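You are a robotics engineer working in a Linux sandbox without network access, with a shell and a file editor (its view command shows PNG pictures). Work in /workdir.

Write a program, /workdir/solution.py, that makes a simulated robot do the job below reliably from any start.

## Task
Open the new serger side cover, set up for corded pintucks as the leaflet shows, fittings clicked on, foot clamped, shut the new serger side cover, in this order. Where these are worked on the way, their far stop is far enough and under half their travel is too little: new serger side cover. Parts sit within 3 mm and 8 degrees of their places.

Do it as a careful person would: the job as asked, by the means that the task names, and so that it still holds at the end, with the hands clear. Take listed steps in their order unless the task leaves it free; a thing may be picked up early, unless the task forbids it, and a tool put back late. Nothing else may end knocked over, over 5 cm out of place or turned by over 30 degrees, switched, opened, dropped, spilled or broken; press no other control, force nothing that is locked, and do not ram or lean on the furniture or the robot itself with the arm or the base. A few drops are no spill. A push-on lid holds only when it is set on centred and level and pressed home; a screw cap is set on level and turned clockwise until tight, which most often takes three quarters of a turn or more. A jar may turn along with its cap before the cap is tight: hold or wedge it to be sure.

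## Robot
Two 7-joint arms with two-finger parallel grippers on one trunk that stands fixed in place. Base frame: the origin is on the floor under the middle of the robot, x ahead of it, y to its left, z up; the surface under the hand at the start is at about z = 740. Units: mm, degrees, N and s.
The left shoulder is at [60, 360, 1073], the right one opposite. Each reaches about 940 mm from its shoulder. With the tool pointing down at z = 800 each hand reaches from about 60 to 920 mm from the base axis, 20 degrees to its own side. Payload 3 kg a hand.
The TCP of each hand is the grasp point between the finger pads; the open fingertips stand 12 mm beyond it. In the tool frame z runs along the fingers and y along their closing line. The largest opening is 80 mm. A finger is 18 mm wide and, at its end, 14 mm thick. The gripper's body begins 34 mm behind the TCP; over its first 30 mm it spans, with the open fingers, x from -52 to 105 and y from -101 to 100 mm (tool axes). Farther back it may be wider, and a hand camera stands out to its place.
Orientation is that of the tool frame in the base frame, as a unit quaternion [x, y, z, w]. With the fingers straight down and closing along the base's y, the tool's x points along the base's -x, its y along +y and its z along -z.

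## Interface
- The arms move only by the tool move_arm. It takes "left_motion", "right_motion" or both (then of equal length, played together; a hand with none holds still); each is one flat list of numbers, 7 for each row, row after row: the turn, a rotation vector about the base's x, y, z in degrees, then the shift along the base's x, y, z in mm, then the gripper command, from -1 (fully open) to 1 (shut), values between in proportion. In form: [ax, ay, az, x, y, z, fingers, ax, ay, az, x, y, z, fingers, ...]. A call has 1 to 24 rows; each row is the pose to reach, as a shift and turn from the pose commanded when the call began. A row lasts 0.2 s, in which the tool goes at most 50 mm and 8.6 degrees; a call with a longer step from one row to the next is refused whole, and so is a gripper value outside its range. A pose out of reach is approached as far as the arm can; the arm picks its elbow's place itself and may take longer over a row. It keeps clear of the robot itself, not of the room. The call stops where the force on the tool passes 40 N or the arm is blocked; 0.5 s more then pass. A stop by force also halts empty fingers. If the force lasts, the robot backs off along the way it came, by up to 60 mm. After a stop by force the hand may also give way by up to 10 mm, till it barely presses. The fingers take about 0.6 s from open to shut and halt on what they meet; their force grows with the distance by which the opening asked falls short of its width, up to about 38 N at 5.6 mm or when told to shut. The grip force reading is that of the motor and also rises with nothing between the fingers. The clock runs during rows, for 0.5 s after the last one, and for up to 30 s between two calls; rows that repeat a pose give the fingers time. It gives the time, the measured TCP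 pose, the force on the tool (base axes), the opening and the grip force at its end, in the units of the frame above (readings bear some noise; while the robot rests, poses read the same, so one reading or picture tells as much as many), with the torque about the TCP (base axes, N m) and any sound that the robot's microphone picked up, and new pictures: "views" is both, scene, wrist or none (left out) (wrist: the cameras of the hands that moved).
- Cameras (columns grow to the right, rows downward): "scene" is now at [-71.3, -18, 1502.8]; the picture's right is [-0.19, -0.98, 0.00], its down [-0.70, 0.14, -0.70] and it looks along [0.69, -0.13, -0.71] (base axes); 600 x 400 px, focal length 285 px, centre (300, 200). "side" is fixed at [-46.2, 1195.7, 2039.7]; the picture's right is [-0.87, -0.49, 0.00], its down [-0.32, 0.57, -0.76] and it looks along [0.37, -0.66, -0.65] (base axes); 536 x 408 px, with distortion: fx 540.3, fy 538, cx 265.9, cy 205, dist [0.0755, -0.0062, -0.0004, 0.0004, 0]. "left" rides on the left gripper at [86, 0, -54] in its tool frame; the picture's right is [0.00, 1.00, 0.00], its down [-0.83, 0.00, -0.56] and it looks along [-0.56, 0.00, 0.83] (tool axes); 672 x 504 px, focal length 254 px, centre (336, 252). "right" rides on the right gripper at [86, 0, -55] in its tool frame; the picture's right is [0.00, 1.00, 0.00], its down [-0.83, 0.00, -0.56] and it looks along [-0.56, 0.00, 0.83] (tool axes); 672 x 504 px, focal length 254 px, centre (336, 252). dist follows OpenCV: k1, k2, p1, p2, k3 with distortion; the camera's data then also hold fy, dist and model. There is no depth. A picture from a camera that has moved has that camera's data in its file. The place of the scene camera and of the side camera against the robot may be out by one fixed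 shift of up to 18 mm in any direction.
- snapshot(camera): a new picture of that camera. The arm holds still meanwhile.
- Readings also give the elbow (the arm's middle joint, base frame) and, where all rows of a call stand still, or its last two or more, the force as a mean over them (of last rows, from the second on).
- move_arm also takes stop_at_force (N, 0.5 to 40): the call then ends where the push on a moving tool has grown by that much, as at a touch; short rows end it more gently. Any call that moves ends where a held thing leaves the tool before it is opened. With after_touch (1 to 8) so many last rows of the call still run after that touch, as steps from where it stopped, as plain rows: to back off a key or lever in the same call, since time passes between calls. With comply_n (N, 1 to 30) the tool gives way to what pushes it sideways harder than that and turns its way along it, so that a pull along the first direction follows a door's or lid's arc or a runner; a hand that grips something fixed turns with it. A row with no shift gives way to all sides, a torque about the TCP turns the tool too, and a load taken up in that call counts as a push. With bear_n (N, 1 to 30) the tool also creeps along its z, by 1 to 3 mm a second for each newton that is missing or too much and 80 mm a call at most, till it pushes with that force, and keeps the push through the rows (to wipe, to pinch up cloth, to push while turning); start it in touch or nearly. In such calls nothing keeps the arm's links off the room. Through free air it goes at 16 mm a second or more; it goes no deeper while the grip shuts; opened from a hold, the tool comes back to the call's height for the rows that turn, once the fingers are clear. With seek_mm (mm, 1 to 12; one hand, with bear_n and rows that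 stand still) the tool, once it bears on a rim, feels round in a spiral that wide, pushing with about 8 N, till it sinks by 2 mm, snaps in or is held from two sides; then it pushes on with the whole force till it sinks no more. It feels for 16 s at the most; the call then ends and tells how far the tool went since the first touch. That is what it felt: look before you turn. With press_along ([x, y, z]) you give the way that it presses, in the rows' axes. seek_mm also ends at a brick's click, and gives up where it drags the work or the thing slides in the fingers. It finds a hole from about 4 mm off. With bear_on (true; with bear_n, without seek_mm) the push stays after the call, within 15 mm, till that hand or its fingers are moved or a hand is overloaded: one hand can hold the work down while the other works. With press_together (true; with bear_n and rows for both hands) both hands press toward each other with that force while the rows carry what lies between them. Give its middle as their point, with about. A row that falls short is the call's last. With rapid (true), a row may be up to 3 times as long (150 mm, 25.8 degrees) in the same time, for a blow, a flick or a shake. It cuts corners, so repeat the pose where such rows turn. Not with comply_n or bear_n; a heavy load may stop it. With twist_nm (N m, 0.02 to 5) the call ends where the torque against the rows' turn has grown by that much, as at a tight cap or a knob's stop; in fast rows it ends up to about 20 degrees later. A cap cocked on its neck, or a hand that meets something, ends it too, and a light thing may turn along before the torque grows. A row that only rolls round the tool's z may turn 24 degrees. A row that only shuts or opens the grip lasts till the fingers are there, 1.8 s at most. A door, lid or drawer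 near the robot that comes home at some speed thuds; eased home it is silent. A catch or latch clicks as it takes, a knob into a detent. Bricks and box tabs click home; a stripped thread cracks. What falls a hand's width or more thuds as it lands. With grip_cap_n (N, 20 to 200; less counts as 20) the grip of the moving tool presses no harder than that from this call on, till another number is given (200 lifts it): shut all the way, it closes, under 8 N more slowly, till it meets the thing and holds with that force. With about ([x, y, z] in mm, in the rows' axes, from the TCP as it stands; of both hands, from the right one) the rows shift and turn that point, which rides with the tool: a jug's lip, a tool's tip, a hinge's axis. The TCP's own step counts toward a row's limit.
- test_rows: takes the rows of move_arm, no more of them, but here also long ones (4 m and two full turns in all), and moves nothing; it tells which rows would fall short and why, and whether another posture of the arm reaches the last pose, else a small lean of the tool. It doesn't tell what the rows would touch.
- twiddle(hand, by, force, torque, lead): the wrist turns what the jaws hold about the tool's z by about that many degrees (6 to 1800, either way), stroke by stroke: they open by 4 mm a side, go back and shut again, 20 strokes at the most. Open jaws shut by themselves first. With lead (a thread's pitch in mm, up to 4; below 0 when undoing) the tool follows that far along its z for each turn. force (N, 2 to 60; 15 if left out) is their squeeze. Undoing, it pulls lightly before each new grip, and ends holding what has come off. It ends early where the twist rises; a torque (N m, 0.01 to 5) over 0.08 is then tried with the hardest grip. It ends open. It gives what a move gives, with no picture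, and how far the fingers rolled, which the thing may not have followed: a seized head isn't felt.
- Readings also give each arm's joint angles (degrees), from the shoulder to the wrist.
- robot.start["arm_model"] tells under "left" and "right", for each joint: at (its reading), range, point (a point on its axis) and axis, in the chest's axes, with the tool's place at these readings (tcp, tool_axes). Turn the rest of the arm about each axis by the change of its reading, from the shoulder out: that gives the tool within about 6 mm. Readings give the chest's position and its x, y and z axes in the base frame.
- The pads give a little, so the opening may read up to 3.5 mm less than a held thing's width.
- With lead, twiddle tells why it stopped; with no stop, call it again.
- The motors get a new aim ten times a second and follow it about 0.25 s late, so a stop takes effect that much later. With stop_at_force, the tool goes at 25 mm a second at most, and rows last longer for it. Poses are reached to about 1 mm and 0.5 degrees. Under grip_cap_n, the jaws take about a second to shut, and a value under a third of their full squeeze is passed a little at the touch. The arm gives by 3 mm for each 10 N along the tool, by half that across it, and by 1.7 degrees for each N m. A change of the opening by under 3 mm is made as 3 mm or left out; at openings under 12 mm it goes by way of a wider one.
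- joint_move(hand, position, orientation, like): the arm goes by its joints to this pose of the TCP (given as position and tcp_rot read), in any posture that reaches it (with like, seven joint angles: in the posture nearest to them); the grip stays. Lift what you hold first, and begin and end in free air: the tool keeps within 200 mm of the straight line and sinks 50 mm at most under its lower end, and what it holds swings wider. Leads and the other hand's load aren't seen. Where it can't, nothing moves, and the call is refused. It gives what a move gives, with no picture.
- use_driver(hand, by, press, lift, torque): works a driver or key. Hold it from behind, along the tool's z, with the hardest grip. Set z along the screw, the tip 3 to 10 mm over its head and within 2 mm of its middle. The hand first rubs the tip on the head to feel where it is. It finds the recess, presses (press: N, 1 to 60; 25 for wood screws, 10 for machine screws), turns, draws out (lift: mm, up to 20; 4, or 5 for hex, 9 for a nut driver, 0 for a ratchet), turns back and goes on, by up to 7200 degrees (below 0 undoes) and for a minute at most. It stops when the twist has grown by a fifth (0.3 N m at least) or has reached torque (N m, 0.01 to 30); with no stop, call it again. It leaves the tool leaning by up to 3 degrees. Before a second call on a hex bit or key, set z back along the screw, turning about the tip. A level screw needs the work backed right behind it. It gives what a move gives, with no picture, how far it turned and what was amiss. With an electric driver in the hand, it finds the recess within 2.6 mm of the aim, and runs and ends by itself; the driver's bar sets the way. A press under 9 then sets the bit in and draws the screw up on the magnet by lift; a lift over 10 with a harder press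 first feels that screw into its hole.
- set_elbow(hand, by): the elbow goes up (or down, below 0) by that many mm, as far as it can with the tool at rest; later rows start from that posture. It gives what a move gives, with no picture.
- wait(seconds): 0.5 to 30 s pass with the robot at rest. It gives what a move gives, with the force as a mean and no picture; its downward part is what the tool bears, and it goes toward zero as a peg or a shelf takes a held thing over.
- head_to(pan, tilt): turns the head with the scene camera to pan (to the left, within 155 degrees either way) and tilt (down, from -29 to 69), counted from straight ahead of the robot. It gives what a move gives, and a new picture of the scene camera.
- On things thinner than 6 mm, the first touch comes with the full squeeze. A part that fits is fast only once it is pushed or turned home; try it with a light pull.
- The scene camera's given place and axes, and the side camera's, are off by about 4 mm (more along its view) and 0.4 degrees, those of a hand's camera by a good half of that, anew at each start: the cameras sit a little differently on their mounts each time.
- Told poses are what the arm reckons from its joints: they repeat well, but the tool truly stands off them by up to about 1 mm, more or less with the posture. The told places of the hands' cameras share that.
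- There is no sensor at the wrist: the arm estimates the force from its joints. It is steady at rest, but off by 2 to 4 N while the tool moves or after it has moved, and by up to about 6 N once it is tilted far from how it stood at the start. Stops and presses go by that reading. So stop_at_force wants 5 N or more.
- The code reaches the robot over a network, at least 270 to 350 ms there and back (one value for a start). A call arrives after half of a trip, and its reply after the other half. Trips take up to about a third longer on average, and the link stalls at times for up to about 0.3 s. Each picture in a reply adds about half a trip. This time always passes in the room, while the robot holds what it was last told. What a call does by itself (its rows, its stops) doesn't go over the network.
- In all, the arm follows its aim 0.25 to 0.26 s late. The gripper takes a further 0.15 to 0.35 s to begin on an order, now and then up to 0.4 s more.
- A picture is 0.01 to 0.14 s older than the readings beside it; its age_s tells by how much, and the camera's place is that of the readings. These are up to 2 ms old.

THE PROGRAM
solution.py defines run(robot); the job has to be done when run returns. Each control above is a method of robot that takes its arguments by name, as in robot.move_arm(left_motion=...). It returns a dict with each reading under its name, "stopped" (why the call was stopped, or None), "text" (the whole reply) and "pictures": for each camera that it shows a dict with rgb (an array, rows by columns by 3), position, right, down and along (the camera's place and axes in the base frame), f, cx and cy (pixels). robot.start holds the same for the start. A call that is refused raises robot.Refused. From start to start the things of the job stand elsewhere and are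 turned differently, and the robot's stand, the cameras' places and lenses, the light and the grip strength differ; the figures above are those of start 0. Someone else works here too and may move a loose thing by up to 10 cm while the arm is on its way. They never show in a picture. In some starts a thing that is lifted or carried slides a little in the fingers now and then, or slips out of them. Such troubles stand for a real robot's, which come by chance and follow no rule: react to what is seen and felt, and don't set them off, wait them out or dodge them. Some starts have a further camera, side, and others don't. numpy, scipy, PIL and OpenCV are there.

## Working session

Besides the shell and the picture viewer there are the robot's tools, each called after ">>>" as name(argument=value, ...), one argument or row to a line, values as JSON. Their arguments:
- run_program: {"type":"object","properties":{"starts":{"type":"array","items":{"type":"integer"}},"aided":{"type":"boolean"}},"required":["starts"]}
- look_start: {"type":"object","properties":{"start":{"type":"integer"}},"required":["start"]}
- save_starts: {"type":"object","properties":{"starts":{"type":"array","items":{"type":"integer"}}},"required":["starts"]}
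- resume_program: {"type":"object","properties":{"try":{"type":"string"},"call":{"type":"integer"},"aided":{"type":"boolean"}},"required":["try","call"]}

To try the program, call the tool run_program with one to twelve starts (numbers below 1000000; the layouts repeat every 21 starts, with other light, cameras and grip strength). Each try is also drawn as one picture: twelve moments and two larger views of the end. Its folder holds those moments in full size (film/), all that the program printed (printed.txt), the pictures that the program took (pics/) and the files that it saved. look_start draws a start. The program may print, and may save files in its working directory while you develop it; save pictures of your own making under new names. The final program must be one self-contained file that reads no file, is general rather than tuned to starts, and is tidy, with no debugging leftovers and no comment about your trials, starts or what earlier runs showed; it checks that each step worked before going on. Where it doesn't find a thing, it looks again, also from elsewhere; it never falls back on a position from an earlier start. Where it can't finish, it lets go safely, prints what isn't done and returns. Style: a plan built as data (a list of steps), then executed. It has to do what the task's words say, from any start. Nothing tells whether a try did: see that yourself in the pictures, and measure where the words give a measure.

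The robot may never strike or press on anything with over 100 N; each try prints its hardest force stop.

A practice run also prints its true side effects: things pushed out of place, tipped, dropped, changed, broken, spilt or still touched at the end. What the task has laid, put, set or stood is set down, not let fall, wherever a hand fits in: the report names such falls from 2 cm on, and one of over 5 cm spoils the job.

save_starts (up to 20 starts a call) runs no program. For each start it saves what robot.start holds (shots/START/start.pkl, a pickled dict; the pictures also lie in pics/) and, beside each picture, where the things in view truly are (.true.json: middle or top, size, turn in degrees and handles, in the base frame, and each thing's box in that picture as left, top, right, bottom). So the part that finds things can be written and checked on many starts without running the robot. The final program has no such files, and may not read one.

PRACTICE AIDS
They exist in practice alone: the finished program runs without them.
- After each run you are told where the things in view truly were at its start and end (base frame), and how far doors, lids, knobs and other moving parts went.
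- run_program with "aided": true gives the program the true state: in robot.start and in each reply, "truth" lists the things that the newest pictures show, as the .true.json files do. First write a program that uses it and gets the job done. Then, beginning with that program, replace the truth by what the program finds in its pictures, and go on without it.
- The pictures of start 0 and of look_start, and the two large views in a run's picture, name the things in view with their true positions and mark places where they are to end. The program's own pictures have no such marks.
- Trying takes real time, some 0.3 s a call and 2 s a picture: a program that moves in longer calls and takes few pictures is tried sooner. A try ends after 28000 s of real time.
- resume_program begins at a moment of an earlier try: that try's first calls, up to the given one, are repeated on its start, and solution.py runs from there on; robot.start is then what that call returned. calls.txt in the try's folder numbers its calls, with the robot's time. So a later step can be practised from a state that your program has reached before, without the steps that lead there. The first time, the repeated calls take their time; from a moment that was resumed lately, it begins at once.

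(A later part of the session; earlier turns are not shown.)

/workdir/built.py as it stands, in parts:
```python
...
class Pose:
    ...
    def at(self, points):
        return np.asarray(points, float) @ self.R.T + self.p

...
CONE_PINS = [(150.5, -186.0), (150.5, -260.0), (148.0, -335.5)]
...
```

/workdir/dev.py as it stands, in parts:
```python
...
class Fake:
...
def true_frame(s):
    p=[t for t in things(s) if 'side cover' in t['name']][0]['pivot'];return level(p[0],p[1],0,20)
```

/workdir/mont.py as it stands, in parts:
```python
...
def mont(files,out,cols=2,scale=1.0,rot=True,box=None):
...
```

```bash
cd /workdir && cat src/c_scene.py src/d_hand.py dev.py
```

```text
# ---------------------------------------------------------------- things in the way

class Block:
    """A box between two corners of a frame, its edges rounded."""

    def __init__(self, frame, low, high, rounding=0.0):
        self.frame = frame @ Pose((vec(*low) + high) / 2)
        self.half, self.rounding = (vec(*high) - low) / 2, rounding
        reach = np.abs(self.frame.R) @ self.half
        self.low, self.high = self.frame.p - reach, self.frame.p + reach

    def distance(self, points):
        d = np.abs(self.frame.local(points)) - self.half + self.rounding
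        return np.linalg.norm(np.maximum(d, 0), axis=-1) + np.minimum(d.max(-1), 0) - self.rounding


class Post:
    """An upright cylinder or cone."""

    def __init__(self, foot, height, radius, top_radius=None):
        self.foot, self.height = vec(*foot), height
        self.radii = radius, radius if top_radius is None else top_radius
        wide = max(self.radii)
        self.low, self.high = self.foot - (wide, wide, 0), self.foot + (wide, wide, height)

    def distance(self, points):
        d = points - self.foot
        out = np.hypot(d[..., 0], d[..., 1]) - np.interp(d[..., 2], (0, self.height), self.radii)
        up = np.abs(d[..., 2] - self.height / 2) - self.height / 2
        return np.hypot(np.maximum(out, 0), np.maximum(up, 0)) + np.minimum(np.maximum(out, up), 0)


def clearance(solids, balls, enough=40.0):
    """The least distance from balls (one set, or a stack of sets) to the solids."""
    balls = np.asarray(balls)
    flat = balls.reshape(-1, 4)
    least = np.full(len(flat), enough)
    low, high = flat[:, :3] - flat[:, 3:] - enough, flat[:, :3] + flat[:, 3:] + enough
    lowest, highest = low.min(0), high.max(0)
    for solid in solids:
        if (solid.low < highest).all() and (solid.high > lowest).all():
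            near = np.flatnonzero(((low < solid.high) & (high > solid.low)).all(1))
            least[near] = np.minimum(least[near], solid.distance(flat[near, :3]) - flat[near, 3])
    return least.reshape(balls.shape[:-1]).min(-1)


BED, DECK = 854.0, 946.0
CONE_PINS = [(150.5, -186.0), (150.5, -260.0), (148.0, -335.5)]
REEL_PIN = (53.0, -340.5)
PIN_TOP = 1008.0
MAST, MAST_TOP = (98.0, -279.0), 1144.0
HINGE = vec(0, 0, 758)
COVER_TRAVEL = 55.0
LEVER_PIVOT, LEVER_TRAVEL = vec(0.3, 36, 912), 50.0
SERGER_BLOCKS = {
    "bed": ((-129, -184, TABLE), (126, -58, BED), 0),
    "pillar": ((-38, -311, TABLE), (173, -183, DECK), 0),
    "door handle": ((-46, -300, 866), (-36, -284, 902), 0),
    "head": ((-34, -311, 940), (74, 31, 1016), 18),
    "face": ((-34, -58, 903), (74, 31, 975), 6),
    "take-up": ((-42, -56, 908), (-30, -24, 1005), 3),
    "needle housing": ((-39, -80, 922), (-15, -59, 950), 0),
    "needle": ((-38, -80, 880), (25, -60, 925), 0),
    "slider": ((-42, -126, 950), (-30, -102, 968), 0),
    "selector": ((-44, -262, 955), (-30, -240, 975), 0),
    "dial": ((-30, -329, 940), (14, -305, 984), 0),
    "feed lever": ((-33, -331, 802), (1, -305, 815), 0),
    "handwheel": ((50, -332, 786), (118, -305, 854), 0),
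    "deck": ((21, -363, 893), (196, -150, DECK), 0),
    "lever": ((-30, 28, 886), (8, 44, 921), 0)}


def serger_solids(frame, cover_angle):
    solids = {name: Block(frame, *shape) for name, shape in SERGER_BLOCKS.items()}
    cover = frame @ Pose(HINGE, turn(X, -cover_angle))
    solids["cover wall"] = Block(cover, (-125, -8, -6), (126, 2, 96))
    solids["cover top"] = Block(cover, (-129, -58, 88), (126, 2, 96))
    solids["cover front"] = Block(cover, (-122, -58, 0), (-80, 0, 96))
    solids["cover back"] = Block(cover, (116, -58, 0), (126, 0, 96))
    solids["cover handle"] = Block(cover, (-51, 0, 79), (-9, 9, 87))
    solids["mast"] = Post(frame.at((*MAST, DECK)), MAST_TOP - DECK, 6.5)
    for k, pin in enumerate(CONE_PINS + [REEL_PIN]):
        solids[f"pin {k}"] = Post(frame.at((*pin, DECK)), PIN_TOP - DECK, 6, 3)
    solids["table"] = Block(level(0, 0, 0), (150, -1500, 700), (1500, 1500, TABLE))
    return solids


# ---------------------------------------------------------------- moving

OPEN = 80.0
NO_LOAD = np.empty((0, 4))


class Hand:
    """One arm with its gripper and its camera."""

    def __init__(self, rig, side):
        start = rig.robot.start
        self.rig, self.side = rig, side
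        chest = Pose(start["chest position"], np.array(start["chest axes"], float).T)
        self.chain = Chain(start["arm_model"][side], chest)
        self.middle = 70.0 * self.chain.handed
        self.opening, self.load = OPEN, NO_LOAD
        self.correction = np.zeros(6)
        self.read(start)
        self.aim = self.pose

    def read(self, reply):
        def reading(name):
            return np.array(reply[f"{self.side}_{name}"], float)
        self.pose = Pose(reading("position"), Rotation.from_quat(reading("tcp_rot")).as_matrix())
        self.joints, self.force = reading("joint angles"), reading("contact_force")
        self.gap = float(reading("finger_gap"))

    def azimuth(self, R):
        """The azimuth of tool axes, counted within the wrist's own range of roll."""
        return self.middle + wrapped(heading(R[:, 1]) - 90.0 - self.middle)

    def sweep(self, start, way, step=45.0, swing=8.0):
        """Poses along straight ways; the closing line stays level and the roll in its range."""
        poses = [start]
        for goal in way:
            a = poses[-1]
            ends = np.array([(self.azimuth(p.R), tilt_of(p.R)) for p in (a, goal)])
            n = math.ceil(max(np.linalg.norm(ends[1] - ends[0]) / swing, np.linalg.norm(goal.p - a.p) / step))
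            for k in range(1, n):
                angles = ends[0] + (ends[1] - ends[0]) * k / n
                poses += between(poses[-1], Pose(a.p + (goal.p - a.p) * k / n, pointing(*angles)), 49, 8.4)
            poses += between(poses[-1], goal, 49, 8.4)
        return poses[1:]

    def balls(self, gap=None, load=None):
        """The hand and what it holds, in the tool's frame."""
        gap = max(self.gap, self.opening) if gap is None else gap
        return np.vstack([PALM, finger_balls(gap), self.load if load is None else load])

    def room(self, solids, poses, joints=None, gap=None, load=None, least=-np.inf):
        """The clearance at each of a row of poses and the postures there; None if they can't be taken."""
        own = self.balls(gap, load)
        room = clearance(solids, [carried(own, pose) for pose in poses])
        if (room < least).any():
            return None
        postures = self.chain.follow(poses, self.joints if joints is None else joints)
        if postures is None:
            return None
        room = np.minimum(room, clearance(solids, [self.chain.balls(q) for q in postures]) - 4)
        return (room, postures) if (room >= least).all() else None

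    def play(self, poses, **options):
        """Goes through the poses, a row each. False if the arm was stopped on the way."""
        command = float(np.clip(1 - self.opening / 40, -1, 1))
        views = options.pop("views", None)
        for first in range(0, len(poses), 24):
            part = poses[first:first + 24]
            rows = [float(x) for pose in part
                    for x in (*rotation_vector(pose.R @ self.aim.R.T), *(pose.p - self.aim.p), command)]
            if views and first + 24 >= len(poses):
                options["views"] = views
            reply = self.rig.call("move_arm", **{f"{self.side}_motion": rows}, **options)
            if reply["stopped"]:
                return False
            self.aim = part[-1]
        return True

    def go(self, *way, step=45.0, settle=0, **options):
        poses = self.sweep(self.aim, way, step)
        return self.play(poses + poses[-1:] * settle, **options)

    def must_go(self, *way, **options):
        if not self.go(*way, **options):
            raise Trouble(f"the {self.side} hand was stopped: {self.rig.reply['stopped']}")

    def grip(self, opening, **options):
        self.opening = opening
        self.play([self.aim] * 2, **options)

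    def routes(self, start, goal, hubs):
        """Ways from start to goal, the plainest first."""
        yield [goal]
        floor = min(start.p[2], goal.p[2])
        heights = [h for h in np.arange(880.0, 1330.0, 55.0) if h > floor + 20]

        def lifted(pose, height):
            return pose.shifted(max(height - pose.p[2], 0) * Z)
        for height in heights:
            yield [lifted(start, height), lifted(goal, height), goal]
        for height in heights:
            for hub in hubs:
                place = vec(*hub[:2], height)
                yield [lifted(start, height), Pose(place, start.R), Pose(place, goal.R), lifted(goal, height), goal]
                yield [Pose(place, start.R), Pose(place, goal.R), goal]

    def plan(self, solids, goal, hubs, then=(), start=None, joints=None, gap=None, load=None):
        """The first roomy route to the goal from which the poses after it can be reached."""
        start = start or self.aim
        own = self.balls(gap, load)
        ends = clearance(solids, [carried(own, start), carried(own, goal)])
        best = None
        for way in self.routes(start, goal, hubs):
            poses = self.sweep(start, way, 20, 6)
            places = np.array([pose.p for pose in poses])
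            wanted = np.minimum(22.0, np.minimum(*(
                end - 2 + 0.12 * np.linalg.norm(places - pose.p, axis=1) for end, pose in zip(ends, (start, goal)))))
            found = self.room(solids, poses, joints, gap, load, np.minimum(wanted, 5.0))
            if found is None:
                continue
            postures = self.chain.follow(then, found[1][-1])
            if postures is None or then and clearance(solids, [self.chain.balls(q) for q in postures]).min() < 4:
                continue
            lack = (wanted - found[0]).max()
            if best is None or lack < best[0]:
                best = lack, way, (postures or found[1])[-1]
            if lack <= 0:
                break
        return best and best[1:]


class Rig:
    """The robot: it keeps both hands' readings, and what was last heard, up to date."""

    def __init__(self, robot):
        self.robot, self.reply, self.sounds = robot, robot.start, []
        self.left, self.right = Hand(self, "left"), Hand(self, "right")

    def call(self, control, **arguments):
        try:
            self.reply = getattr(self.robot, control)(**arguments)
        except self.robot.Refused as refusal:
            raise Trouble(f"{control} was refused: {refusal}") from None
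        for hand in (self.left, self.right):
            if f"{hand.side}_position" in self.reply:
                hand.read(self.reply)
            if self.reply["stopped"]:
                hand.aim = hand.pose
        self.sounds += [line for line in self.reply["text"].splitlines() if line.startswith("sound")]
        return self.reply

import sys,glob,pickle,json
sys.path.insert(0,'/workdir')
def source(): return ''.join(open(f).read() for f in sorted(glob.glob('/workdir/src/*.py')))
open('/workdir/built.py','w').write(source())
from built import *
class Fake:
    class Refused(Exception):pass
    def __init__(s,n): s.start=pickle.load(open(f'/workdir/shots/{n}/start.pkl','rb'))
def things(s):
    th={}
    for f in sorted(glob.glob(f'/workdir/shots/{s}/pics/*.true.json')):
        for t in json.load(open(f))['things']: th.setdefault((t['name'],tuple(t['centre'])),t)
    return list(th.values())
def true_frame(s):
    p=[t for t in things(s) if 'side cover' in t['name']][0]['pivot'];return level(p[0],p[1],0,20)
```

```bash
cd /workdir && cat xlib.py ba.py ortho.py geo.py lay.py mont.py; cat shots/0/pics/000_scene.true.json | head -c 5000
```

```text
import numpy as np, cv2, math
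from scipy.spatial.transform import Rotation as Rot
def unit(v):
    v=np.asarray(v,float); return v/np.linalg.norm(v)
CAM_P=np.array([86.,0,-54.5])
CAM_R=np.array([[0,1,0],[-0.8268,0,-0.5625],[-0.5625,0,0.8268]]).T
def frame(z,x):
    z=unit(z); x=np.asarray(x,float); x=unit(x-z*(x@z)); return np.array([x,np.cross(z,x),z]).T
def cam_pose(eye,target,down):
    a=unit(np.asarray(target,float)-eye); d=np.asarray(down,float); d=unit(d-a*(d@a)); r=np.cross(d,a)
    R=np.array([r,d,a]).T@CAM_R.T
    R=Rot.from_matrix(R).as_matrix()
    return np.asarray(eye,float)-R@CAM_P,R
class Arm:
    def __init__(s,robot,side):
        s.robot=robot;s.side=side;s.take(robot.start);s.p=s.mp.copy();s.R=s.mR.copy()
        s.g=-1.0 if s.gap>78 else 1.0
    def take(s,r):
        s.r=r
        s.mp=np.array(r[s.side+'_position'],float);s.mR=Rot.from_quat(r[s.side+'_tcp_rot']).as_matrix()
        s.gap=r[s.side+'_finger_gap'];s.F=np.array(r[s.side+'_contact_force']);s.q=r[s.side+'_joint angles']
    def rows(s,way,step=45,turn=8):
        out=[];p0,R0=s.p,s.R
        for p,R in way:
            p=np.asarray(p,float);w=Rot.from_matrix(R@R0.T).as_rotvec()
            n=max(1,math.ceil(np.linalg.norm(p-p0)/step),math.ceil(np.degrees(np.linalg.norm(w))/turn))
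            out+=[(p0+(p-p0)*k/n,Rot.from_rotvec(w*k/n).as_matrix()@R0) for k in range(1,n+1)]
            p0,R0=p,R
        return out
    def flat(s,rows):
        f=[]
        for p,R in rows: f+=list(np.degrees(Rot.from_matrix(R@s.R.T).as_rotvec()))+list(p-s.p)+[s.g]
        return [float(x) for x in f]
    def go(s,way,step=45,turn=8,views=None,hold=0,**kw):
        rows=s.rows(way,step,turn);rows+=[rows[-1]]*hold
        while rows:
            part,rows=rows[:24],rows[24:]
            a={s.side+'_motion':s.flat(part)}
            if views and not rows:a['views']=views
            r=s.robot.move_arm(**a,**kw);s.take(r)
            if r['stopped']:
                print('STOP',r['stopped']);s.p,s.R=s.mp.copy(),s.mR.copy();return r
            s.p,s.R=part[-1]
        e=np.linalg.norm(s.mp-s.p)
        if e>2: print('off by',np.round(s.mp-s.p,1),s.q)
        return r
    def to(s,p,R=None,**kw): return s.go([(p,s.R if R is None else R)],**kw)
    def by(s,d,**kw): return s.go([(s.p+np.asarray(d,float),s.R)],**kw)
    def grip(s,gap,n=4,**kw):
        s.g=float(np.clip(1-gap/40,-1,1)); return s.go([(s.p,s.R)],hold=n-1,**kw)
    def look(s,eye,target,down,**kw):
        p,R=cam_pose(np.array(eye,float),target,down); return s.to(p,R,views='wrist',hold=2,**kw)
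YAW=np.radians(20)
U=np.array([np.cos(YAW),np.sin(YAW),0]);V=np.array([-np.sin(YAW),np.cos(YAW),0]);Z=np.array([0,0,1.])
MR=np.array([U,V,Z]).T
def truth(r,name): return [t for t in r['truth'] if t['name']==name] if isinstance(r['truth'],list) else [t for t in r['truth']['things'] if t['name']==name]
D=frame([0,0,-1],[-1,0,0])
def rz(a): return Rot.from_euler('z',a,degrees=True).as_matrix()
def lean(az,tilt,flip=False):
    """fingers point down and toward azimuth az (machine frame); camera underneath unless flip"""
    R=rz(az+20)@Rot.from_euler('y',-tilt,degrees=True).as_matrix()@D
    return R@rz(180) if flip else R
def st(r,names):
    T=r['truth'] if isinstance(r['truth'],list) else r['truth']['things']
    return [(t['name'],np.round((np.array(t['centre'])-O)@MR,1).tolist(),t.get('now',t.get('yaw')),t.get('tilt')) for t in T if any(n in t['name'] for n in names)]
O=np.array([518,70,0.])
def M(u,v,z): return O+U*u+V*v+Z*z
def toM(p): return np.round((p-O)@MR,1)
def info(A,tag=''):
    r=A.r;print(tag,'t',r['time'],toM(A.mp),'F',np.round(A.F@MR,1),'gap',A.gap,r[A.side+'_grip_force'],'snd',r.get('sound'),r['stopped'])
from geo import *
from scipy.optimize import least_squares
def camR(c): 
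    return Rot.from_matrix(np.array([c['right'],c['down'],c['along']]).T).as_matrix()
def corrected(c,x):
    R=camR(c);d=dict(c);d['position']=c['position']+R@x[:3];R=R@Rot.from_rotvec(x[3:6]/200).as_matrix()
    d['right'],d['down'],d['along']=R.T
    if len(x)>6:d['f']=c['f']+x[6]
    return d
sift=cv2.SIFT_create(3000,contrastThreshold=0.015,enable_precise_upscale=True)
def feats(c):
    g=cv2.cvtColor(c['rgb'],cv2.COLOR_RGB2GRAY);m=np.full(g.shape,255,np.uint8);m[455:]=0
    cv2.fillPoly(m,[np.array([[170,312],[248,312],[248,400],[150,470],[40,470]]),np.array([[502,312],[424,312],[424,400],[522,470],[632,470]])],0)
    k,d=sift.detectAndCompute(g,m);return np.array([p.pt for p in k]),d
def rays(c,uv,off=0.0):
    d=np.c_[(uv[:,0]+off-c['cx'])/c['f'],(uv[:,1]+off-c['cy'])/c['f'],np.ones(len(uv))]@np.array([c['right'],c['down'],c['along']])
    return d/np.linalg.norm(d,axis=1)[:,None]
def epi(a,b,ua,ub):
    da,db=rays(a,ua),rays(b,ub);t=b['position']-a['position']
    na=np.cross(t,db);nb=np.cross(t,da)
    e=np.sum(np.cross(da,db)*t,1)
    return e/np.sqrt(np.sum(na**2,1)+np.sum(nb**2,1))*a['f']
def pairs(cams):
    F=[feats(c) for c in cams];P=[];bf=cv2.BFMatcher()
    for i in range(len(cams)):
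        for j in range(i):
            if np.linalg.norm(cams[i]['position']-cams[j]['position'])<25: continue
            m=[a for a,b in bf.knnMatch(F[i][1],F[j][1],k=2) if a.distance<0.7*b.distance]
            if len(m)<8: continue
            ua=F[i][0][[a.queryIdx for a in m]];ub=F[j][0][[a.trainIdx for a in m]]
            ok=np.abs(epi(cams[i],cams[j],ua,ub))<5
            if ok.sum()>=8:P.append((i,j,ua[ok],ub[ok]))
    return P
def solve(cams,P,n=6):
    def res(x):
        cs=[corrected(c,x) for c in cams]
        return np.concatenate([epi(cs[i],cs[j],a,b) for i,j,a,b in P])
    r0=res(np.zeros(n))
    s=least_squares(res,np.zeros(n),loss='cauchy',f_scale=0.3,diff_step=None,x_scale=1)
    print(len(r0),np.median(abs(r0)),np.median(abs(s.fun)),np.round(s.x,2),np.round(np.sqrt(np.diag(np.linalg.inv(s.jac.T@s.jac)))*0.3,2))
    return s.x
if __name__=='__main__':
    for side in('left','right'):
        for runs in (['003'],['004'],['003','004']):
            fs=[f for r in runs for f in sorted(glob.glob(f'runs/{r}_start0/pics/*_{side}.png'))]
            if len(fs)<4: continue
            cams=[loadcam(f) for f in fs];P=pairs(cams);print(side,runs,len(P));solve(cams,P);solve(cams,P,7)
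from ba import *
YAW=np.radians(20)
U=np.array([np.cos(YAW),np.sin(YAW),0]);V=np.array([-np.sin(YAW),np.cos(YAW),0]);Z=np.array([0,0,1.])
MR=np.array([U,V,Z]).T
O0=np.array([518,70,0.])
def M(u,v,z): return O0+U*u+V*v+Z*z
def toM(P): return (np.asarray(P)-O0)@MR
def cam0(run,name):
    f=glob.glob(f'runs/{run}_start0/pics/{name}*.png')[0];c=loadcam(f)
    return corrected(c,np.load('cal0_left.npy' if 'left' in f else 'cal0_right.npy'))
def ortho(c,org,ex,ey,xr,yr,s,grid=10,gain=1.0):
    xs=np.arange(xr[0],xr[1],np.sign(xr[1]-xr[0])/s);ys=np.arange(yr[0],yr[1],np.sign(yr[1]-yr[0])/s)
    X,Y=np.meshgrid(xs,ys);P=np.asarray(org,float)+X[...,None]*np.asarray(ex,float)+Y[...,None]*np.asarray(ey,float)
    uv=proj(c,P).astype(np.float32);im=cv2.remap(c['rgb'],uv[...,0],uv[...,1],cv2.INTER_CUBIC)
    im=np.clip(im*gain,0,255).astype(np.uint8)
    if grid:
        gx=range(int(np.ceil(min(xr)/grid))*grid,int(max(xr))+1,grid);gy=range(int(np.ceil(min(yr)/grid))*grid,int(max(yr))+1,grid)
        for x in gx:
            px=int(round(abs(x-xr[0])*s));cv2.putText(im,str(x),(px-10,10),0,0.33,(255,0,255),1)
            for y in gy: 
                py=int(round(abs(y-yr[0])*s));cv2.drawMarker(im,(px,py),(0,255,255),cv2.MARKER_CROSS,4)
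        for y in gy: cv2.putText(im,str(y),(0,int(abs(y-yr[0])*s)+4),0,0.33,(255,0,255),1)
    return im
def top(c,z,ur,vr,s,**k): return ortho(c,M(0,0,z),V,U,vr,ur,s,**k)
def side(c,v,ur,zr,s,**k): return ortho(c,M(0,v,0),U,Z,ur,zr,s,**k)
def front(c,u,vr,zr,s,**k): return ortho(c,M(u,0,0),V,Z,vr,zr,s,**k)
def save(rows,out='v/a.png'):
    rs=[]
    for r in rows:
        h=max(i.shape[0] for i in r);rs.append(np.hstack([np.pad(i,((0,h-i.shape[0]),(0,3),(0,0))) for i in r]))
    w=max(r.shape[1] for r in rs);Image.fromarray(np.vstack([np.pad(r,((0,3),(0,w-r.shape[1]),(0,0))) for r in rs])).save(out)
def zoom(c,u,v,r,s,step=10,gain=1.0):
    X,Y=np.meshgrid(u+r-np.arange(2*r*s)/s,v+r-np.arange(2*r*s)/s)
    im=cv2.remap(c['rgb'],X.astype(np.float32),Y.astype(np.float32),cv2.INTER_CUBIC);im=np.clip(im*gain,0,255).astype(np.uint8)
    for x in range(int(np.ceil((u-r)/step))*step,int(u+r),step):
        px=int((u+r-x)*s);cv2.putText(im,str(x),(px-10,10),0,0.33,(255,0,255),1)
        for y in range(int(np.ceil((v-r)/step))*step,int(v+r),step):
            cv2.drawMarker(im,(px,int((v+r-y)*s)),(0,255,255),cv2.MARKER_CROSS,4)
    for y in range(int(np.ceil((v-r)/step))*step,int(v+r),step): cv2.putText(im,str(y),(0,int((v+r-y)*s)+4),0,0.33,(255,0,255),1)
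    return im
def zoomat(c,P,r,s,**k):
    u,v=proj(c,P);return zoom(c,int(u),int(v),r,s,**k)
def vplane(cam,P,r,zr,s,**k):
    d=np.array([P[0],P[1],0.])-cam['position'];d[2]=0;d/=np.linalg.norm(d)
    return ortho(cam,[P[0],P[1],0],np.cross(d,Z),Z,(-r,r),zr,s,**k)
import numpy as np, json, cv2, glob, pickle
from PIL import Image
from scipy.spatial.transform import Rotation as Rot
def loadcam(png):
    c=json.load(open(png[:-4]+'.json'))
    for k in ('position','right','down','along'): c[k]=np.array(c[k],float)
    c['rgb']=np.array(Image.open(png).convert('RGB'))
    return c
def ray(c,u,v):
    d=c['along']+c['right']*(u-c['cx'])/c['f']+c['down']*(v-c['cy'])/c['f']
    return d/np.linalg.norm(d)
def onz(c,u,v,z):
    d=ray(c,u,v); return c['position']+d*(z-c['position'][2])/d[2]
def proj(c,P):
    q=np.asarray(P,float)-c['position']
    z=q@c['along']
    return np.stack([c['cx']+c['f']*(q@c['right'])/z,c['cy']+c['f']*(q@c['down'])/z],-1)
def tri(obs):
    A=np.zeros((3,3));b=np.zeros(3)
    for c,u,v in obs:
        d=ray(c,u,v);M=np.eye(3)-np.outer(d,d);A+=M;b+=M@c['position']
    P=np.linalg.solve(A,b)
    return P,[np.round(proj(c,P)-(u,v),1) for c,u,v in obs]
from ortho import *
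def things(s):
    th={}
    for f in sorted(glob.glob(f'shots/{s}/pics/*.true.json')):
        for t in json.load(open(f))['things']: th.setdefault((t['name'],tuple(t['centre'])),t)
    return list(th.values())
def origin(s):
    p=[t for t in things(s) if 'side cover' in t['name']][0]['pivot'];return np.array([p[0],p[1],0.])
import sys,glob
from PIL import Image, ImageDraw
def mont(files,out,cols=2,scale=1.0,rot=True,box=None):
    ims=[]
    for f in files:
        im=Image.open(f).convert('RGB')
        if rot and ('left' in f or 'right' in f): im=im.rotate(180)
        if box: im=im.crop(box)
        if scale!=1: im=im.resize((int(im.width*scale),int(im.height*scale)),Image.LANCZOS)
        ImageDraw.Draw(im).text((3,3),f.split('/')[-1][:-4],fill=(255,255,0)); ims.append(im)
    w=max(i.width for i in ims);h=max(i.height for i in ims)
    W=Image.new('RGB',(w*cols,h*((len(ims)+cols-1)//cols)))
    for i,im in enumerate(ims): W.paste(im,((i%cols)*w,(i//cols)*h))
    W.save(out)
{"time_s": 0.0, "things": [{"name": "new serger side cover", "centre": [479.0, 31.0, 809.0], "handles": [[487.0, 66.0, 841.0]], "moves": "turns", "axis": [-0.94, -0.34, 0.0], "pivot": [518.0, 70.0, 758.0], "now": -0.0, "shut_open": [0.0, 55.0], "box": [228, 208, 271, 257]}, {"name": "corded tuck foot", "centre": [593.0, 250.0, 764.0], "size": [19.0, 42.0, 8.0], "yaw": -81.0, "tilt": 0, "foot_top_z": [760.0, 768.0], "box": [181, 223, 188, 232]}, {"name": "cone holder", "centre": [605.0, -250.0, 762.0], "size": [50.0, 50.0, 44.0], "yaw": -110.0, "tilt": 0, "foot_top_z": [740.0, 784.0], "box": [322, 198, 334, 214]}, {"name": "serger cone", "centre": [760.0, -444.0, 796.0], "size": [55.0, 55.0, 112.0], "yaw": -95.0, "tilt": 0, "foot_top_z": [740.0, 852.0], "box": [356, 152, 371, 177]}, {"name": "cone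 holder", "centre": [587.0, -406.0, 762.0], "size": [50.0, 50.0, 44.0], "yaw": -95.0, "tilt": 0, "foot_top_z": [740.0, 784.0], "box": [362, 196, 376, 211]}, {"name": "serger cone", "centre": [675.0, -543.0, 796.0], "size": [55.0, 55.0, 112.0], "yaw": -88.0, "tilt": 0, "foot_top_z": [740.0, 852.0], "box": [387, 162, 405, 190]}, {"name": "cone holder", "centre": [547.0, -521.0, 762.0], "size": [50.0, 50.0, 44.0], "yaw": -95.0, "tilt": 0, "foot_top_z": [740.0, 784.0], "box": [395, 199, 410, 215]}, {"name": "serger cone", "centre": [663.0, -399.0, 796.0], "size": [55.0, 55.0, 112.0], "yaw": -106.0, "tilt": 0, "foot_top_z": [740.0, 852.0], "box": [353, 168, 369, 197]}, {"name": "cord reel", "centre": [394.0, -301.0, 758.0], "size": [42.0, 42.0, 36.0], "yaw": -106.0, "tilt": 0, "foot_top_z": [740.0, 776.0], "box": [353, 242, 368, 260]}, {"name": "pintuck guide", "centre": [605.0, 200.0, 763.0], "size": [30.0, 12.0, 15.0], "yaw": -81.0, "tilt": 0, "foot_top_z": [756.0, 771.0], "box": [196, 220, 205, 226]}, {"name": "reel cap", "centre": [512.0, -310.0, 746.0], "size": [34.0, 34.0, 12.0], "yaw": -103.0, "tilt": 0, "foot_top_z": [740.0, 752.0], "box": [345, 221, 355, 229]}, {"name": "thread bar", "centre": [830.0, -279.0, 840.0], "size": [260.0, 27.0, 176.0], "yaw": -177.0, "tilt": 1, "foot_top_z": [750.0, 929.0], "box": [311, 115, 337, 152]}, {"name": "new serger stitch length dial", "centre": [622.0, -233.0, 962.0], "handles": [[623.0, -237.0, 962.0]], "moves": "turns", "axis": [-0.34, 0.94, 0.0], "pivot": [618.0, -222.0, 962.0], "now": 90.0, "shut_open": [0.0, 180.0], "box": [325, 152, 331, 165]}, {"name": "new serger hem selector", "centre": [571.0, -182.0, 964.0], "handles": [[570.0, -182.0, 964.0]], "moves": "slides", "axis": [0.0, 0.0, 1.0], "now": -0.0, "shut_open": [0.0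, 14.0]}, {"name": "new serger presser foot lever", "centre": [491.0, 98.0, 912.0], "handles": [[484.0, 96.0, 911.0]], "moves": "turns", "axis": [0.34, -0.94, 0.0], "pivot": [506.0, 104.0, 912.0], "now": 0.0, "shut_open": [0.0, 50.0], "box": [218, 208, 225, 218]}, {"name": "new serger speed slider", "centre": [526.0, -50.0, 959.0], "handles": [[525.0, -50.0, 959.0]], "moves": "slides", "axis": [0.34, -0.94, 0.0], "now": 0.0, "shut_open": [0.0, 20.0]}]}
```

View /workdir/start0/pics/000_scene.png

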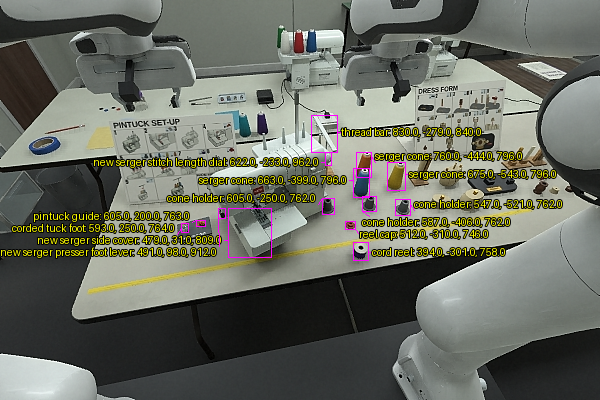

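View /workdir/start0/pics/000_right.png

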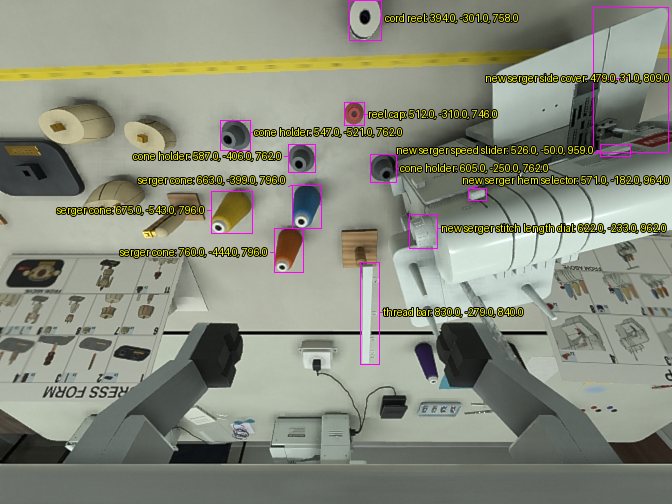

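```bash
cd /workdir && cat > t_lay.py <<'E'
from dev import *
np.set_printoptions(precision=0,suppress=True,linewidth=200)
for s in range(21):
    F=true_frame(s);st=Fake(s).start
    print(s,F.p[:2],'pins',[F.at((*p,0))[:2] for p in CONE_PINS],'chest',np.array(st['chest position']), 'L',np.array(st['left_position']),'R',np.array(st['right_position']))
st=Fake(0).start
print(st['arm_model']['right'])
print([k for k in st])
print(st['text'])
E
python t_lay.py
```

```text
0 [518.  70.] pins [array([723., -53.]), array([ 748., -123.]), array([ 772., -195.])] chest [   0.    0. 1073.] L [ 542.  184. 1225.] R [ 549. -338. 1184.]
1 [518.  70.] pins [array([723., -53.]), array([ 748., -123.]), array([ 772., -195.])] chest [   0.    0. 1073.] L [ 525.  176. 1232.] R [ 512. -255. 1237.]
2 [568. 120.] pins [array([773.,  -3.]), array([798., -73.]), array([ 822., -145.])] chest [   0.   -0. 1073.] L [ 516.  197. 1243.] R [ 440. -283. 1269.]
3 [468. 120.] pins [array([673.,  -3.]), array([698., -73.]), array([ 722., -145.])] chest [   0.   -0. 1073.] L [ 596.  259. 1181.] R [ 606. -252. 1234.]
4 [468.  20.] pins [array([ 673., -103.]), array([ 698., -173.]), array([ 722., -245.])] chest [  -0.    0. 1073.] L [ 664.  193. 1205.] R [ 510. -329. 1240.]
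5 [468. 120.] pins [array([673.,  -3.]), array([698., -73.]), array([ 722., -145.])] chest [  -0.    0. 1073.] L [ 623.  284. 1255.] R [ 589. -230. 1194.]
6 [518. -30.] pins [array([ 723., -153.]), array([ 748., -223.]), array([ 772., -295.])] chest [  -0.    0. 1073.] L [ 557.   71. 1234.] R [ 450. -392. 1188.]
7 [518.  70.] pins [array([723., -53.]), array([ 748., -123.]), array([ 772., -195.])] chest [  -0.   -0. 1073.] L [ 586.  138. 1250.] R [ 545. -310. 1248.]
8 [468. 120.] pins [array([673.,  -3.]), array([698., -73.]), array([ 722., -145.])] chest [  -0.   -0. 1073.] L [ 519.  190. 1212.] R [ 459. -158. 1287.]
9 [518. 170.] pins [array([723.,  47.]), array([748., -23.]), array([772., -95.])] chest [   0.   -0. 1073.] L [ 605.  244. 1193.] R [ 569. -232. 1280.]
10 [468.  20.] pins [array([ 673., -103.]), array([ 698., -173.]), array([ 722., -245.])] chest [  -0.    0. 1073.] L [ 475.  100. 1286.] R [ 430. -283. 1183.]
11 [518.  70.] pins [array([723., -53.]), array([ 748., -123.]), array([ 772., -195.])] chest [  -0.   -0. 1073.] L [ 595.  141. 1232.] R [ 561. -404. 1236.]
12 [468.  20.] pins [array([ 673., -103.]), array([ 698., -173.]), array([ 722., -245.])] chest [   0.   -0. 1073.] L [ 484.   36. 1288.] R [ 576. -395. 1278.]
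13 [618. 170.] pins [array([823.,  47.]), array([848., -23.]), array([872., -95.])] chest [   0.   -0. 1073.] L [ 609.  312. 1244.] R [ 538. -156. 1254.]
14 [518. 170.] pins [array([723.,  47.]), array([748., -23.]), array([772., -95.])] chest [  -0.    0. 1073.] L [ 628.  292. 1203.] R [ 615. -264. 1241.]
15 [518. 170.] pins [array([723.,  47.]), array([748., -23.]), array([772., -95.])] chest [   0.    0. 1073.] L [ 591.  253. 1260.] R [ 576. -182. 1282.]
16 [468. 120.] pins [array([673.,  -3.]), array([698., -73.]), array([ 722., -145.])] chest [   0.    0. 1073.] L [ 519.  194. 1227.] R [ 521. -285. 1210.]
17 [618. -30.] pins [array([ 823., -153.]), array([ 848., -223.]), array([ 872., -295.])] chest [   0.    0. 1073.] L [ 607.  137. 1251.] R [ 527. -375. 1279.]
18 [518. 170.] pins [array([723.,  47.]), array([748., -23.]), array([772., -95.])] chest [  -0.    0. 1073.] L [ 557.  224. 1190.] R [ 497. -221. 1286.]
19 [418. -30.] pins [array([ 623., -153.]), array([ 648., -223.]), array([ 672., -295.])] chest [   0.   -0. 1073.] L [ 481.   64. 1289.] R [ 423. -374. 1216.]
20 [518.  70.] pins [array([723., -53.]), array([ 748., -123.]), array([ 772., -195.])] chest [  -0.    0. 1073.] L [ 604.  203. 1206.] R [ 514. -264. 1229.]
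{'at': [2.73, -13.05, -0.05, 116.41, -0.21, 76.73, 2.72], 'range': [[-164.0, 164.0], [-99.0, 99.0], [-164.0, 164.0], [6.0, 174.0], [-164.0, 164.0], [-33.0, 179.0], [-209.0, 119.0]], 'point': [[60.0, -360.0, 0.0], [60.0, -360.0, 0.0], [-11.3, -363.4, 307.8], [69.0, -359.6, 326.5], [461.2, -341.3, 318.0], [461.2, -341.3, 318.0], [549.0, -337.5, 210.9]], 'axis': [[0.0, 0.0, 1.0], [-0.0476, 0.9989, 0.0], [-0.2256, -0.0107, 0.9742], [-0.0467, 0.9989, 0.0002], [0.9719, 0.0455, -0.2311], [-0.0475, 0.9989, -0.0033], [-0.0013, -0.0033, -1.0]], 'slides': [False, False, False, False, False, False, False], 'tcp': [548.9, -337.8, 110.9], 'tool_axes': [[-1.0, 0.0, 0.0013], [0.0, 1.0, -0.0033], [-0.0013, -0.0033, -1.0]]}
['stopped', 'text', 'time', 'left_position', 'left_tcp_rot', 'left_contact_force', 'left_moment', 'left_finger_gap', 'left_grip_force', 'left_joint angles', 'left_elbow', 'right_position', 'right_tcp_rot', 'right_contact_force', 'right_moment', 'right_finger_gap', 'right_grip_force', 'right_joint angles', 'right_elbow', 'chest position', 'chest axes', 'head pan, tilt', 'pictures', 'arm_model']
time: 0.0
left_position: [541.8, 183.6, 1224.9]
left_tcp_rot: [0.0, 1.0, 0.0, 0.0]
left_contact_force: [0.0, 0.0, 0.0]
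left_moment: [0.0, 0.0, 0.0]
left_finger_gap: 80.2
left_grip_force: 0.0
left_joint angles: [13.1, -8.7, 6.5, 105.8, 1.0, 82.8, 19.3]
left_elbow: [89.8, 342.8, 1398.0]
right_position: [549.1, -337.6, 1184.0]
right_tcp_rot: [0.0, 1.0, -0.002, -0.001]
right_contact_force: [0.0, 0.0, 0.0]
right_moment: [0.0, 0.0, 0.0]
right_finger_gap: 80.2
right_grip_force: 0.1
right_joint angles: [2.7, -13.1, -0.1, 116.4, -0.2, 76.7, 2.7]
right_elbow: [69.1, -360.1, 1399.0]
chest position: [0.1, 0.1, 1073.1]
chest axes: [[1.0, 0.0, 0.0], [0.0, 1.0, 0.0], [0.0, 0.0, 1.0]]
head pan, tilt: [-11.0, 45.4]
```

```bash
cd /workdir && ls runs/*/pics/*.png | xargs -n1 echo | sed 's/runs\///' | tr '\n' ' '; cat e4.py; cat runs/006_start0/printed.txt | tail -40
```

```text
003_start0/pics/000_left.png 003_start0/pics/000_right.png 003_start0/pics/000_scene.png 003_start0/pics/000_side.png 003_start0/pics/001_left.png 003_start0/pics/002_left.png 003_start0/pics/003_left.png 003_start0/pics/005_left.png 003_start0/pics/006_left.png 003_start0/pics/007_left.png 003_start0/pics/009_left.png 003_start0/pics/010_left.png 003_start0/pics/011_left.png 004_start0/pics/000_left.png 004_start0/pics/000_right.png 004_start0/pics/000_scene.png 004_start0/pics/000_side.png 004_start0/pics/001_left.png 004_start0/pics/002_left.png 004_start0/pics/004_left.png 004_start0/pics/005_left.png 004_start0/pics/006_left.png 004_start0/pics/008_left.png 004_start0/pics/009_left.png 004_start0/pics/010_left.png 004_start0/pics/012_left.png 004_start0/pics/016_left.png 004_start0/pics/017_left.png 004_start0/pics/019_left.png 004_start0/pics/022_right.png 004_start0/pics/023_right.png 004_start0/pics/024_right.png 004_start0/pics/026_right.png 004_start0/pics/029_right.png 004_start0/pics/030_right.png 004_start0/pics/031_right.png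 004_start0/pics/033_right.png 005_start0/pics/000_left.png 005_start0/pics/000_right.png 005_start0/pics/000_scene.png 005_start0/pics/000_side.png 005_start0/pics/002_right.png 005_start0/pics/004_right.png 005_start0/pics/005_left.png 005_start0/pics/007_right.png 005_start0/pics/008_left.png 005_start0/pics/010_right.png 005_start0/pics/012_left.png 005_start0/pics/014_right.png 005_start0/pics/018_right.png 005_start0/pics/019_right.png 005_start0/pics/021_right.png 005_start0/pics/024_right.png 005_start0/pics/025_right.png 005_start0/pics/028_left.png 005_start0/pics/029_left.png 005_start0/pics/031_left.png 005_start0/pics/034_left.png 005_start0/pics/035_left.png 005_start0/pics/036_left.png 005_start0/pics/038_left.png 005_start0/pics/044_left.png 005_start0/pics/047_left.png 005_start0/pics/051_left.png 005_start0/pics/055_left.png 006_start0/pics/000_left.png 006_start0/pics/000_right.png 006_start0/pics/000_scene.png 006_start0/pics/000_side.png 006_start0/pics/002_right.png 006_start0/pics/003_right.png 006_start0/pics/005_right.png 006_start0/pics/006_right.png 006_start0/pics/008_right.png 006_start0/pics/009_right.png 006_start0/pics/011_right.png 006_start0/pics/012_right.png 006_start0/pics/014_right.png 006_start0/pics/015_right.png 006_start0/pics/016_right.png 006_start0/pics/018_right.png 006_start0/pics/019_right.png 006_start0/pics/020_right.png 006_start0/pics/022_right.png 006_start0/pics/023_right.png 006_start0/pics/028_left.png 006_start0/pics/030_left.png 006_start0/pics/037_left.png 006_start0/pics/037_scene.png 006_start0/pics/038_left.png 006_start0/pics/038_scene.png 006_start0/pics/039_left.png 006_start0/pics/039_scene.png 006_start0/pics/040_left.png 006_start0/pics/040_scene.png 006_start0/pics/041_left.png 006_start0/pics/041_scene.png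 006_start0/pics/042_left.png 006_start0/pics/042_scene.png 006_start0/pics/043_left.png 006_start0/pics/043_scene.png 006_start0/pics/044_left.png 006_start0/pics/044_scene.png 006_start0/pics/045_left.png 006_start0/pics/045_scene.png 006_start0/pics/046_left.png 006_start0/pics/046_scene.png def run(robot):
    L=Arm(robot,'left');Rr=Arm(robot,'right')
    def lk(A,e,t,d):
        r=A.look(M(*e),M(*t),MR@np.array(d,float));print(e,np.round(A.mp),A.q)
    Rr.to([500,-400,1200],D)
    for e,d in [((-150,-500,1100),(1,0,0)),((-100,-560,1100),(1,1,0)),((-120,-450,1120),(1,-1,0)),((-60,-600,1120),(0,1,0)),((-180,-560,1050),(1,0.3,0)),((-150,-400,1080),(0.3,-1,0))]:
        lk(Rr,e,(30,-520,780),d)
    lk(Rr,(-200,-330,950),(-20,-300,830),(0,0,1))
    lk(Rr,(-120,-480,1000),(20,-320,850),(0,0,1))
    lk(Rr,(20,-560,1000),(60,-320,880),(0,0,1))
    lk(Rr,(60,-590,1000),(150,-430,880),(0,0,1))
    lk(Rr,(80,-500,1100),(100,-300,1000),(0,0,1))
    lk(Rr,(60,-450,1200),(110,-280,1050),(0,0,1))
    lk(Rr,(30,-340,1240),(98,-279,1144),(0,0,1))
    lk(Rr,(-20,-250,1230),(98,-279,1100),(0,0,1))
    lk(Rr,(0,-200,1150),(150,-230,1000),(0,0,1))
    lk(Rr,(-60,-230,1250),(98,-279,1100),(0,0,1))
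    Rr.to([500,-400,1250],D)
    print(robot.test_rows(right_motion=[0,0,0,300,0,0,-1,0,0,0,600,0,0,-1])['text'])
    L.to([480,300,1100],D)
    lk(L,(-22,200,880),(-22,-70,870),(0,0,1))
    lk(L,(30,200,880),(-22,-70,870),(0,0,1))
    R=lean(-90,78,True)
    L.to([480,350,1000],D)
    L.to([480,350,1000],rz(100)@D)
    p=M(-30,120,900)
    r=robot.joint_move(hand='left',position=list(p),orientation=list(Rot.from_matrix(R).as_quat()));print(r['text'])
    L.take(r);L.p,L.R=L.mp,L.mR
    L.grip(60)
    L.to(M(-30,40,850),R,views='both',hold=2);info(L)
    L.to(M(-30,14.5,843.5),R,step=5,views='both',stop_at_force=8);info(L)
    L.grip(0,6,views='both');info(L)
    h=L.p.copy()
    for a in (4,8,12,18,24):
        c,s=np.cos(np.radians(a)),np.sin(np.radians(a))
        r=L.to(h+V*(4*c+83*s-4)+Z*(83*c-4*s-83),R,step=2,views='both');info(L,a);print(st(r,['side cover']))
    print(r['text'])
    L.grip(60,6,views='both');info(L);print(st(L.r,['side cover']))
    L.by(V*60+Z*20,views='both');print(st(L.r,['side cover']))
chest axes: [[1.0, 0.0, -0.0001], [0.0, 1.0, 0.0], [0.0001, 0.0, 1.0]]
head pan, tilt: [-11.0, 45.4]
 t 72.3 [-30.3  40.8 849.4] F [ 0.8 -0.2  2.6] gap 60.0 0.1 snd None None
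 t 74.7 [-30.2  15.5 842.8] F [ 1.6 -0.   1.6] gap 60.0 0.1 snd None None
 t 77.5 [-30.1  15.4 843. ] F [ 0.8 -1.   1.3] gap 39.5 38.1 snd None None
off by [ 1.4 -3.8 -0.1] [0.6, 25.5, 16.9, 143.1, 123.1, 65.5, 6.3]
4 t 79.3 [-30.   16.2 842.9] F [ 2.8 -9.9  1.6] gap 39.5 37.8 snd None None
[('new serger side cover', [-49.6, -22.4, 809.0], 0.5, None)]
8 t 81.2 [-30.1  24.3 841.9] F [ 1.6 -6.8  0.7] gap 39.9 38.0 snd None None
[('new serger side cover', [-50.2, -17.9, 811.0], 5.7, None)]
12 t 82.9 [-30.2  29.9 840.9] F [ 2.  -5.4  1.4] gap 39.9 38.3 snd None None
[('new serger side cover', [-50.1, -14.8, 812.0], 9.4, None)]
18 t 85.2 [-30.1  38.1 838.8] F [ 1.8 -4.3  3.4] gap 39.9 37.7 snd None None
[('new serger side cover', [-50.2, -9.4, 813.0], 14.8, None)]
24 t 87.5 [-30.1  46.7 835.7] F [-0.2 -3.3  6.7] gap 39.9 38.1 snd None None
[('new serger side cover', [-50.4, -4.0, 814.0], 20.6, None)]
time: 87.5
left_position: [473.7, 103.6, 835.7]
left_tcp_rot: [0.632, -0.444, 0.522, 0.363]
left_contact_force: [0.9, -3.2, 6.7]
left_moment: [-0.15, -0.29, 0.11]
left_finger_gap: 39.9
left_grip_force: 38.1
left_joint angles: [-1.8, 25.5, 14.9, 145.7, 119.9, 68.6, 4.9]
left_elbow: [269.0, 345.0, 1323.9]
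right_position: [500.8, -399.1, 1249.5]
right_tcp_rot: [-0.001, 1.0, -0.001, -0.001]
right_contact_force: [-0.9, 0.3, 0.4]
right_moment: [0.09, -0.18, -0.08]
right_finger_gap: 80.2
right_grip_force: 0.0
right_joint angles: [21.1, -22.2, -20.8, 113.8, -7.8, 87.2, 2.0]
right_elbow: [26.0, -404.9, 1395.1]
left joints allow a turn about the tool's z of: [220.0, -120.0]
chest position: [-0.0, 0.0, 1073.1]
chest axes: [[1.0, 0.0, 0.0001], [0.0, 1.0, 0.0001], [-0.0001, -0.0001, 1.0]]
head pan, tilt: [-11.0, 45.4]
 t 90.7 [-30.2  46.9 835.6] F [ 0.9 -0.7  2.1] gap 59.7 0.0 snd None None
[('new serger side cover', [-50.4, -4.0, 814.0], 20.6, None)]
[('new serger side cover', [-50.4, -4.0, 814.0], 20.6, None)]
```

```bash
cd /workdir && python -c "
from mont import *
fs=['runs/006_start0/pics/%s_right.png'%n for n in ('014','015','016','018','020','022')]
mont(fs,'v/a.png',cols=2)
"; cat runs/006_start0/pics/015_right.json
```

```text
{"position": [776.1, -464.8, 999.7], "right": [-0.9869, 0.1612, 0.0008], "down": [0.0891, 0.5413, 0.836], "along": [0.1344, 0.8252, -0.5486], "f": 253.8, "cx": 336.0, "cy": 252.0, "age_s": 0.047}
```

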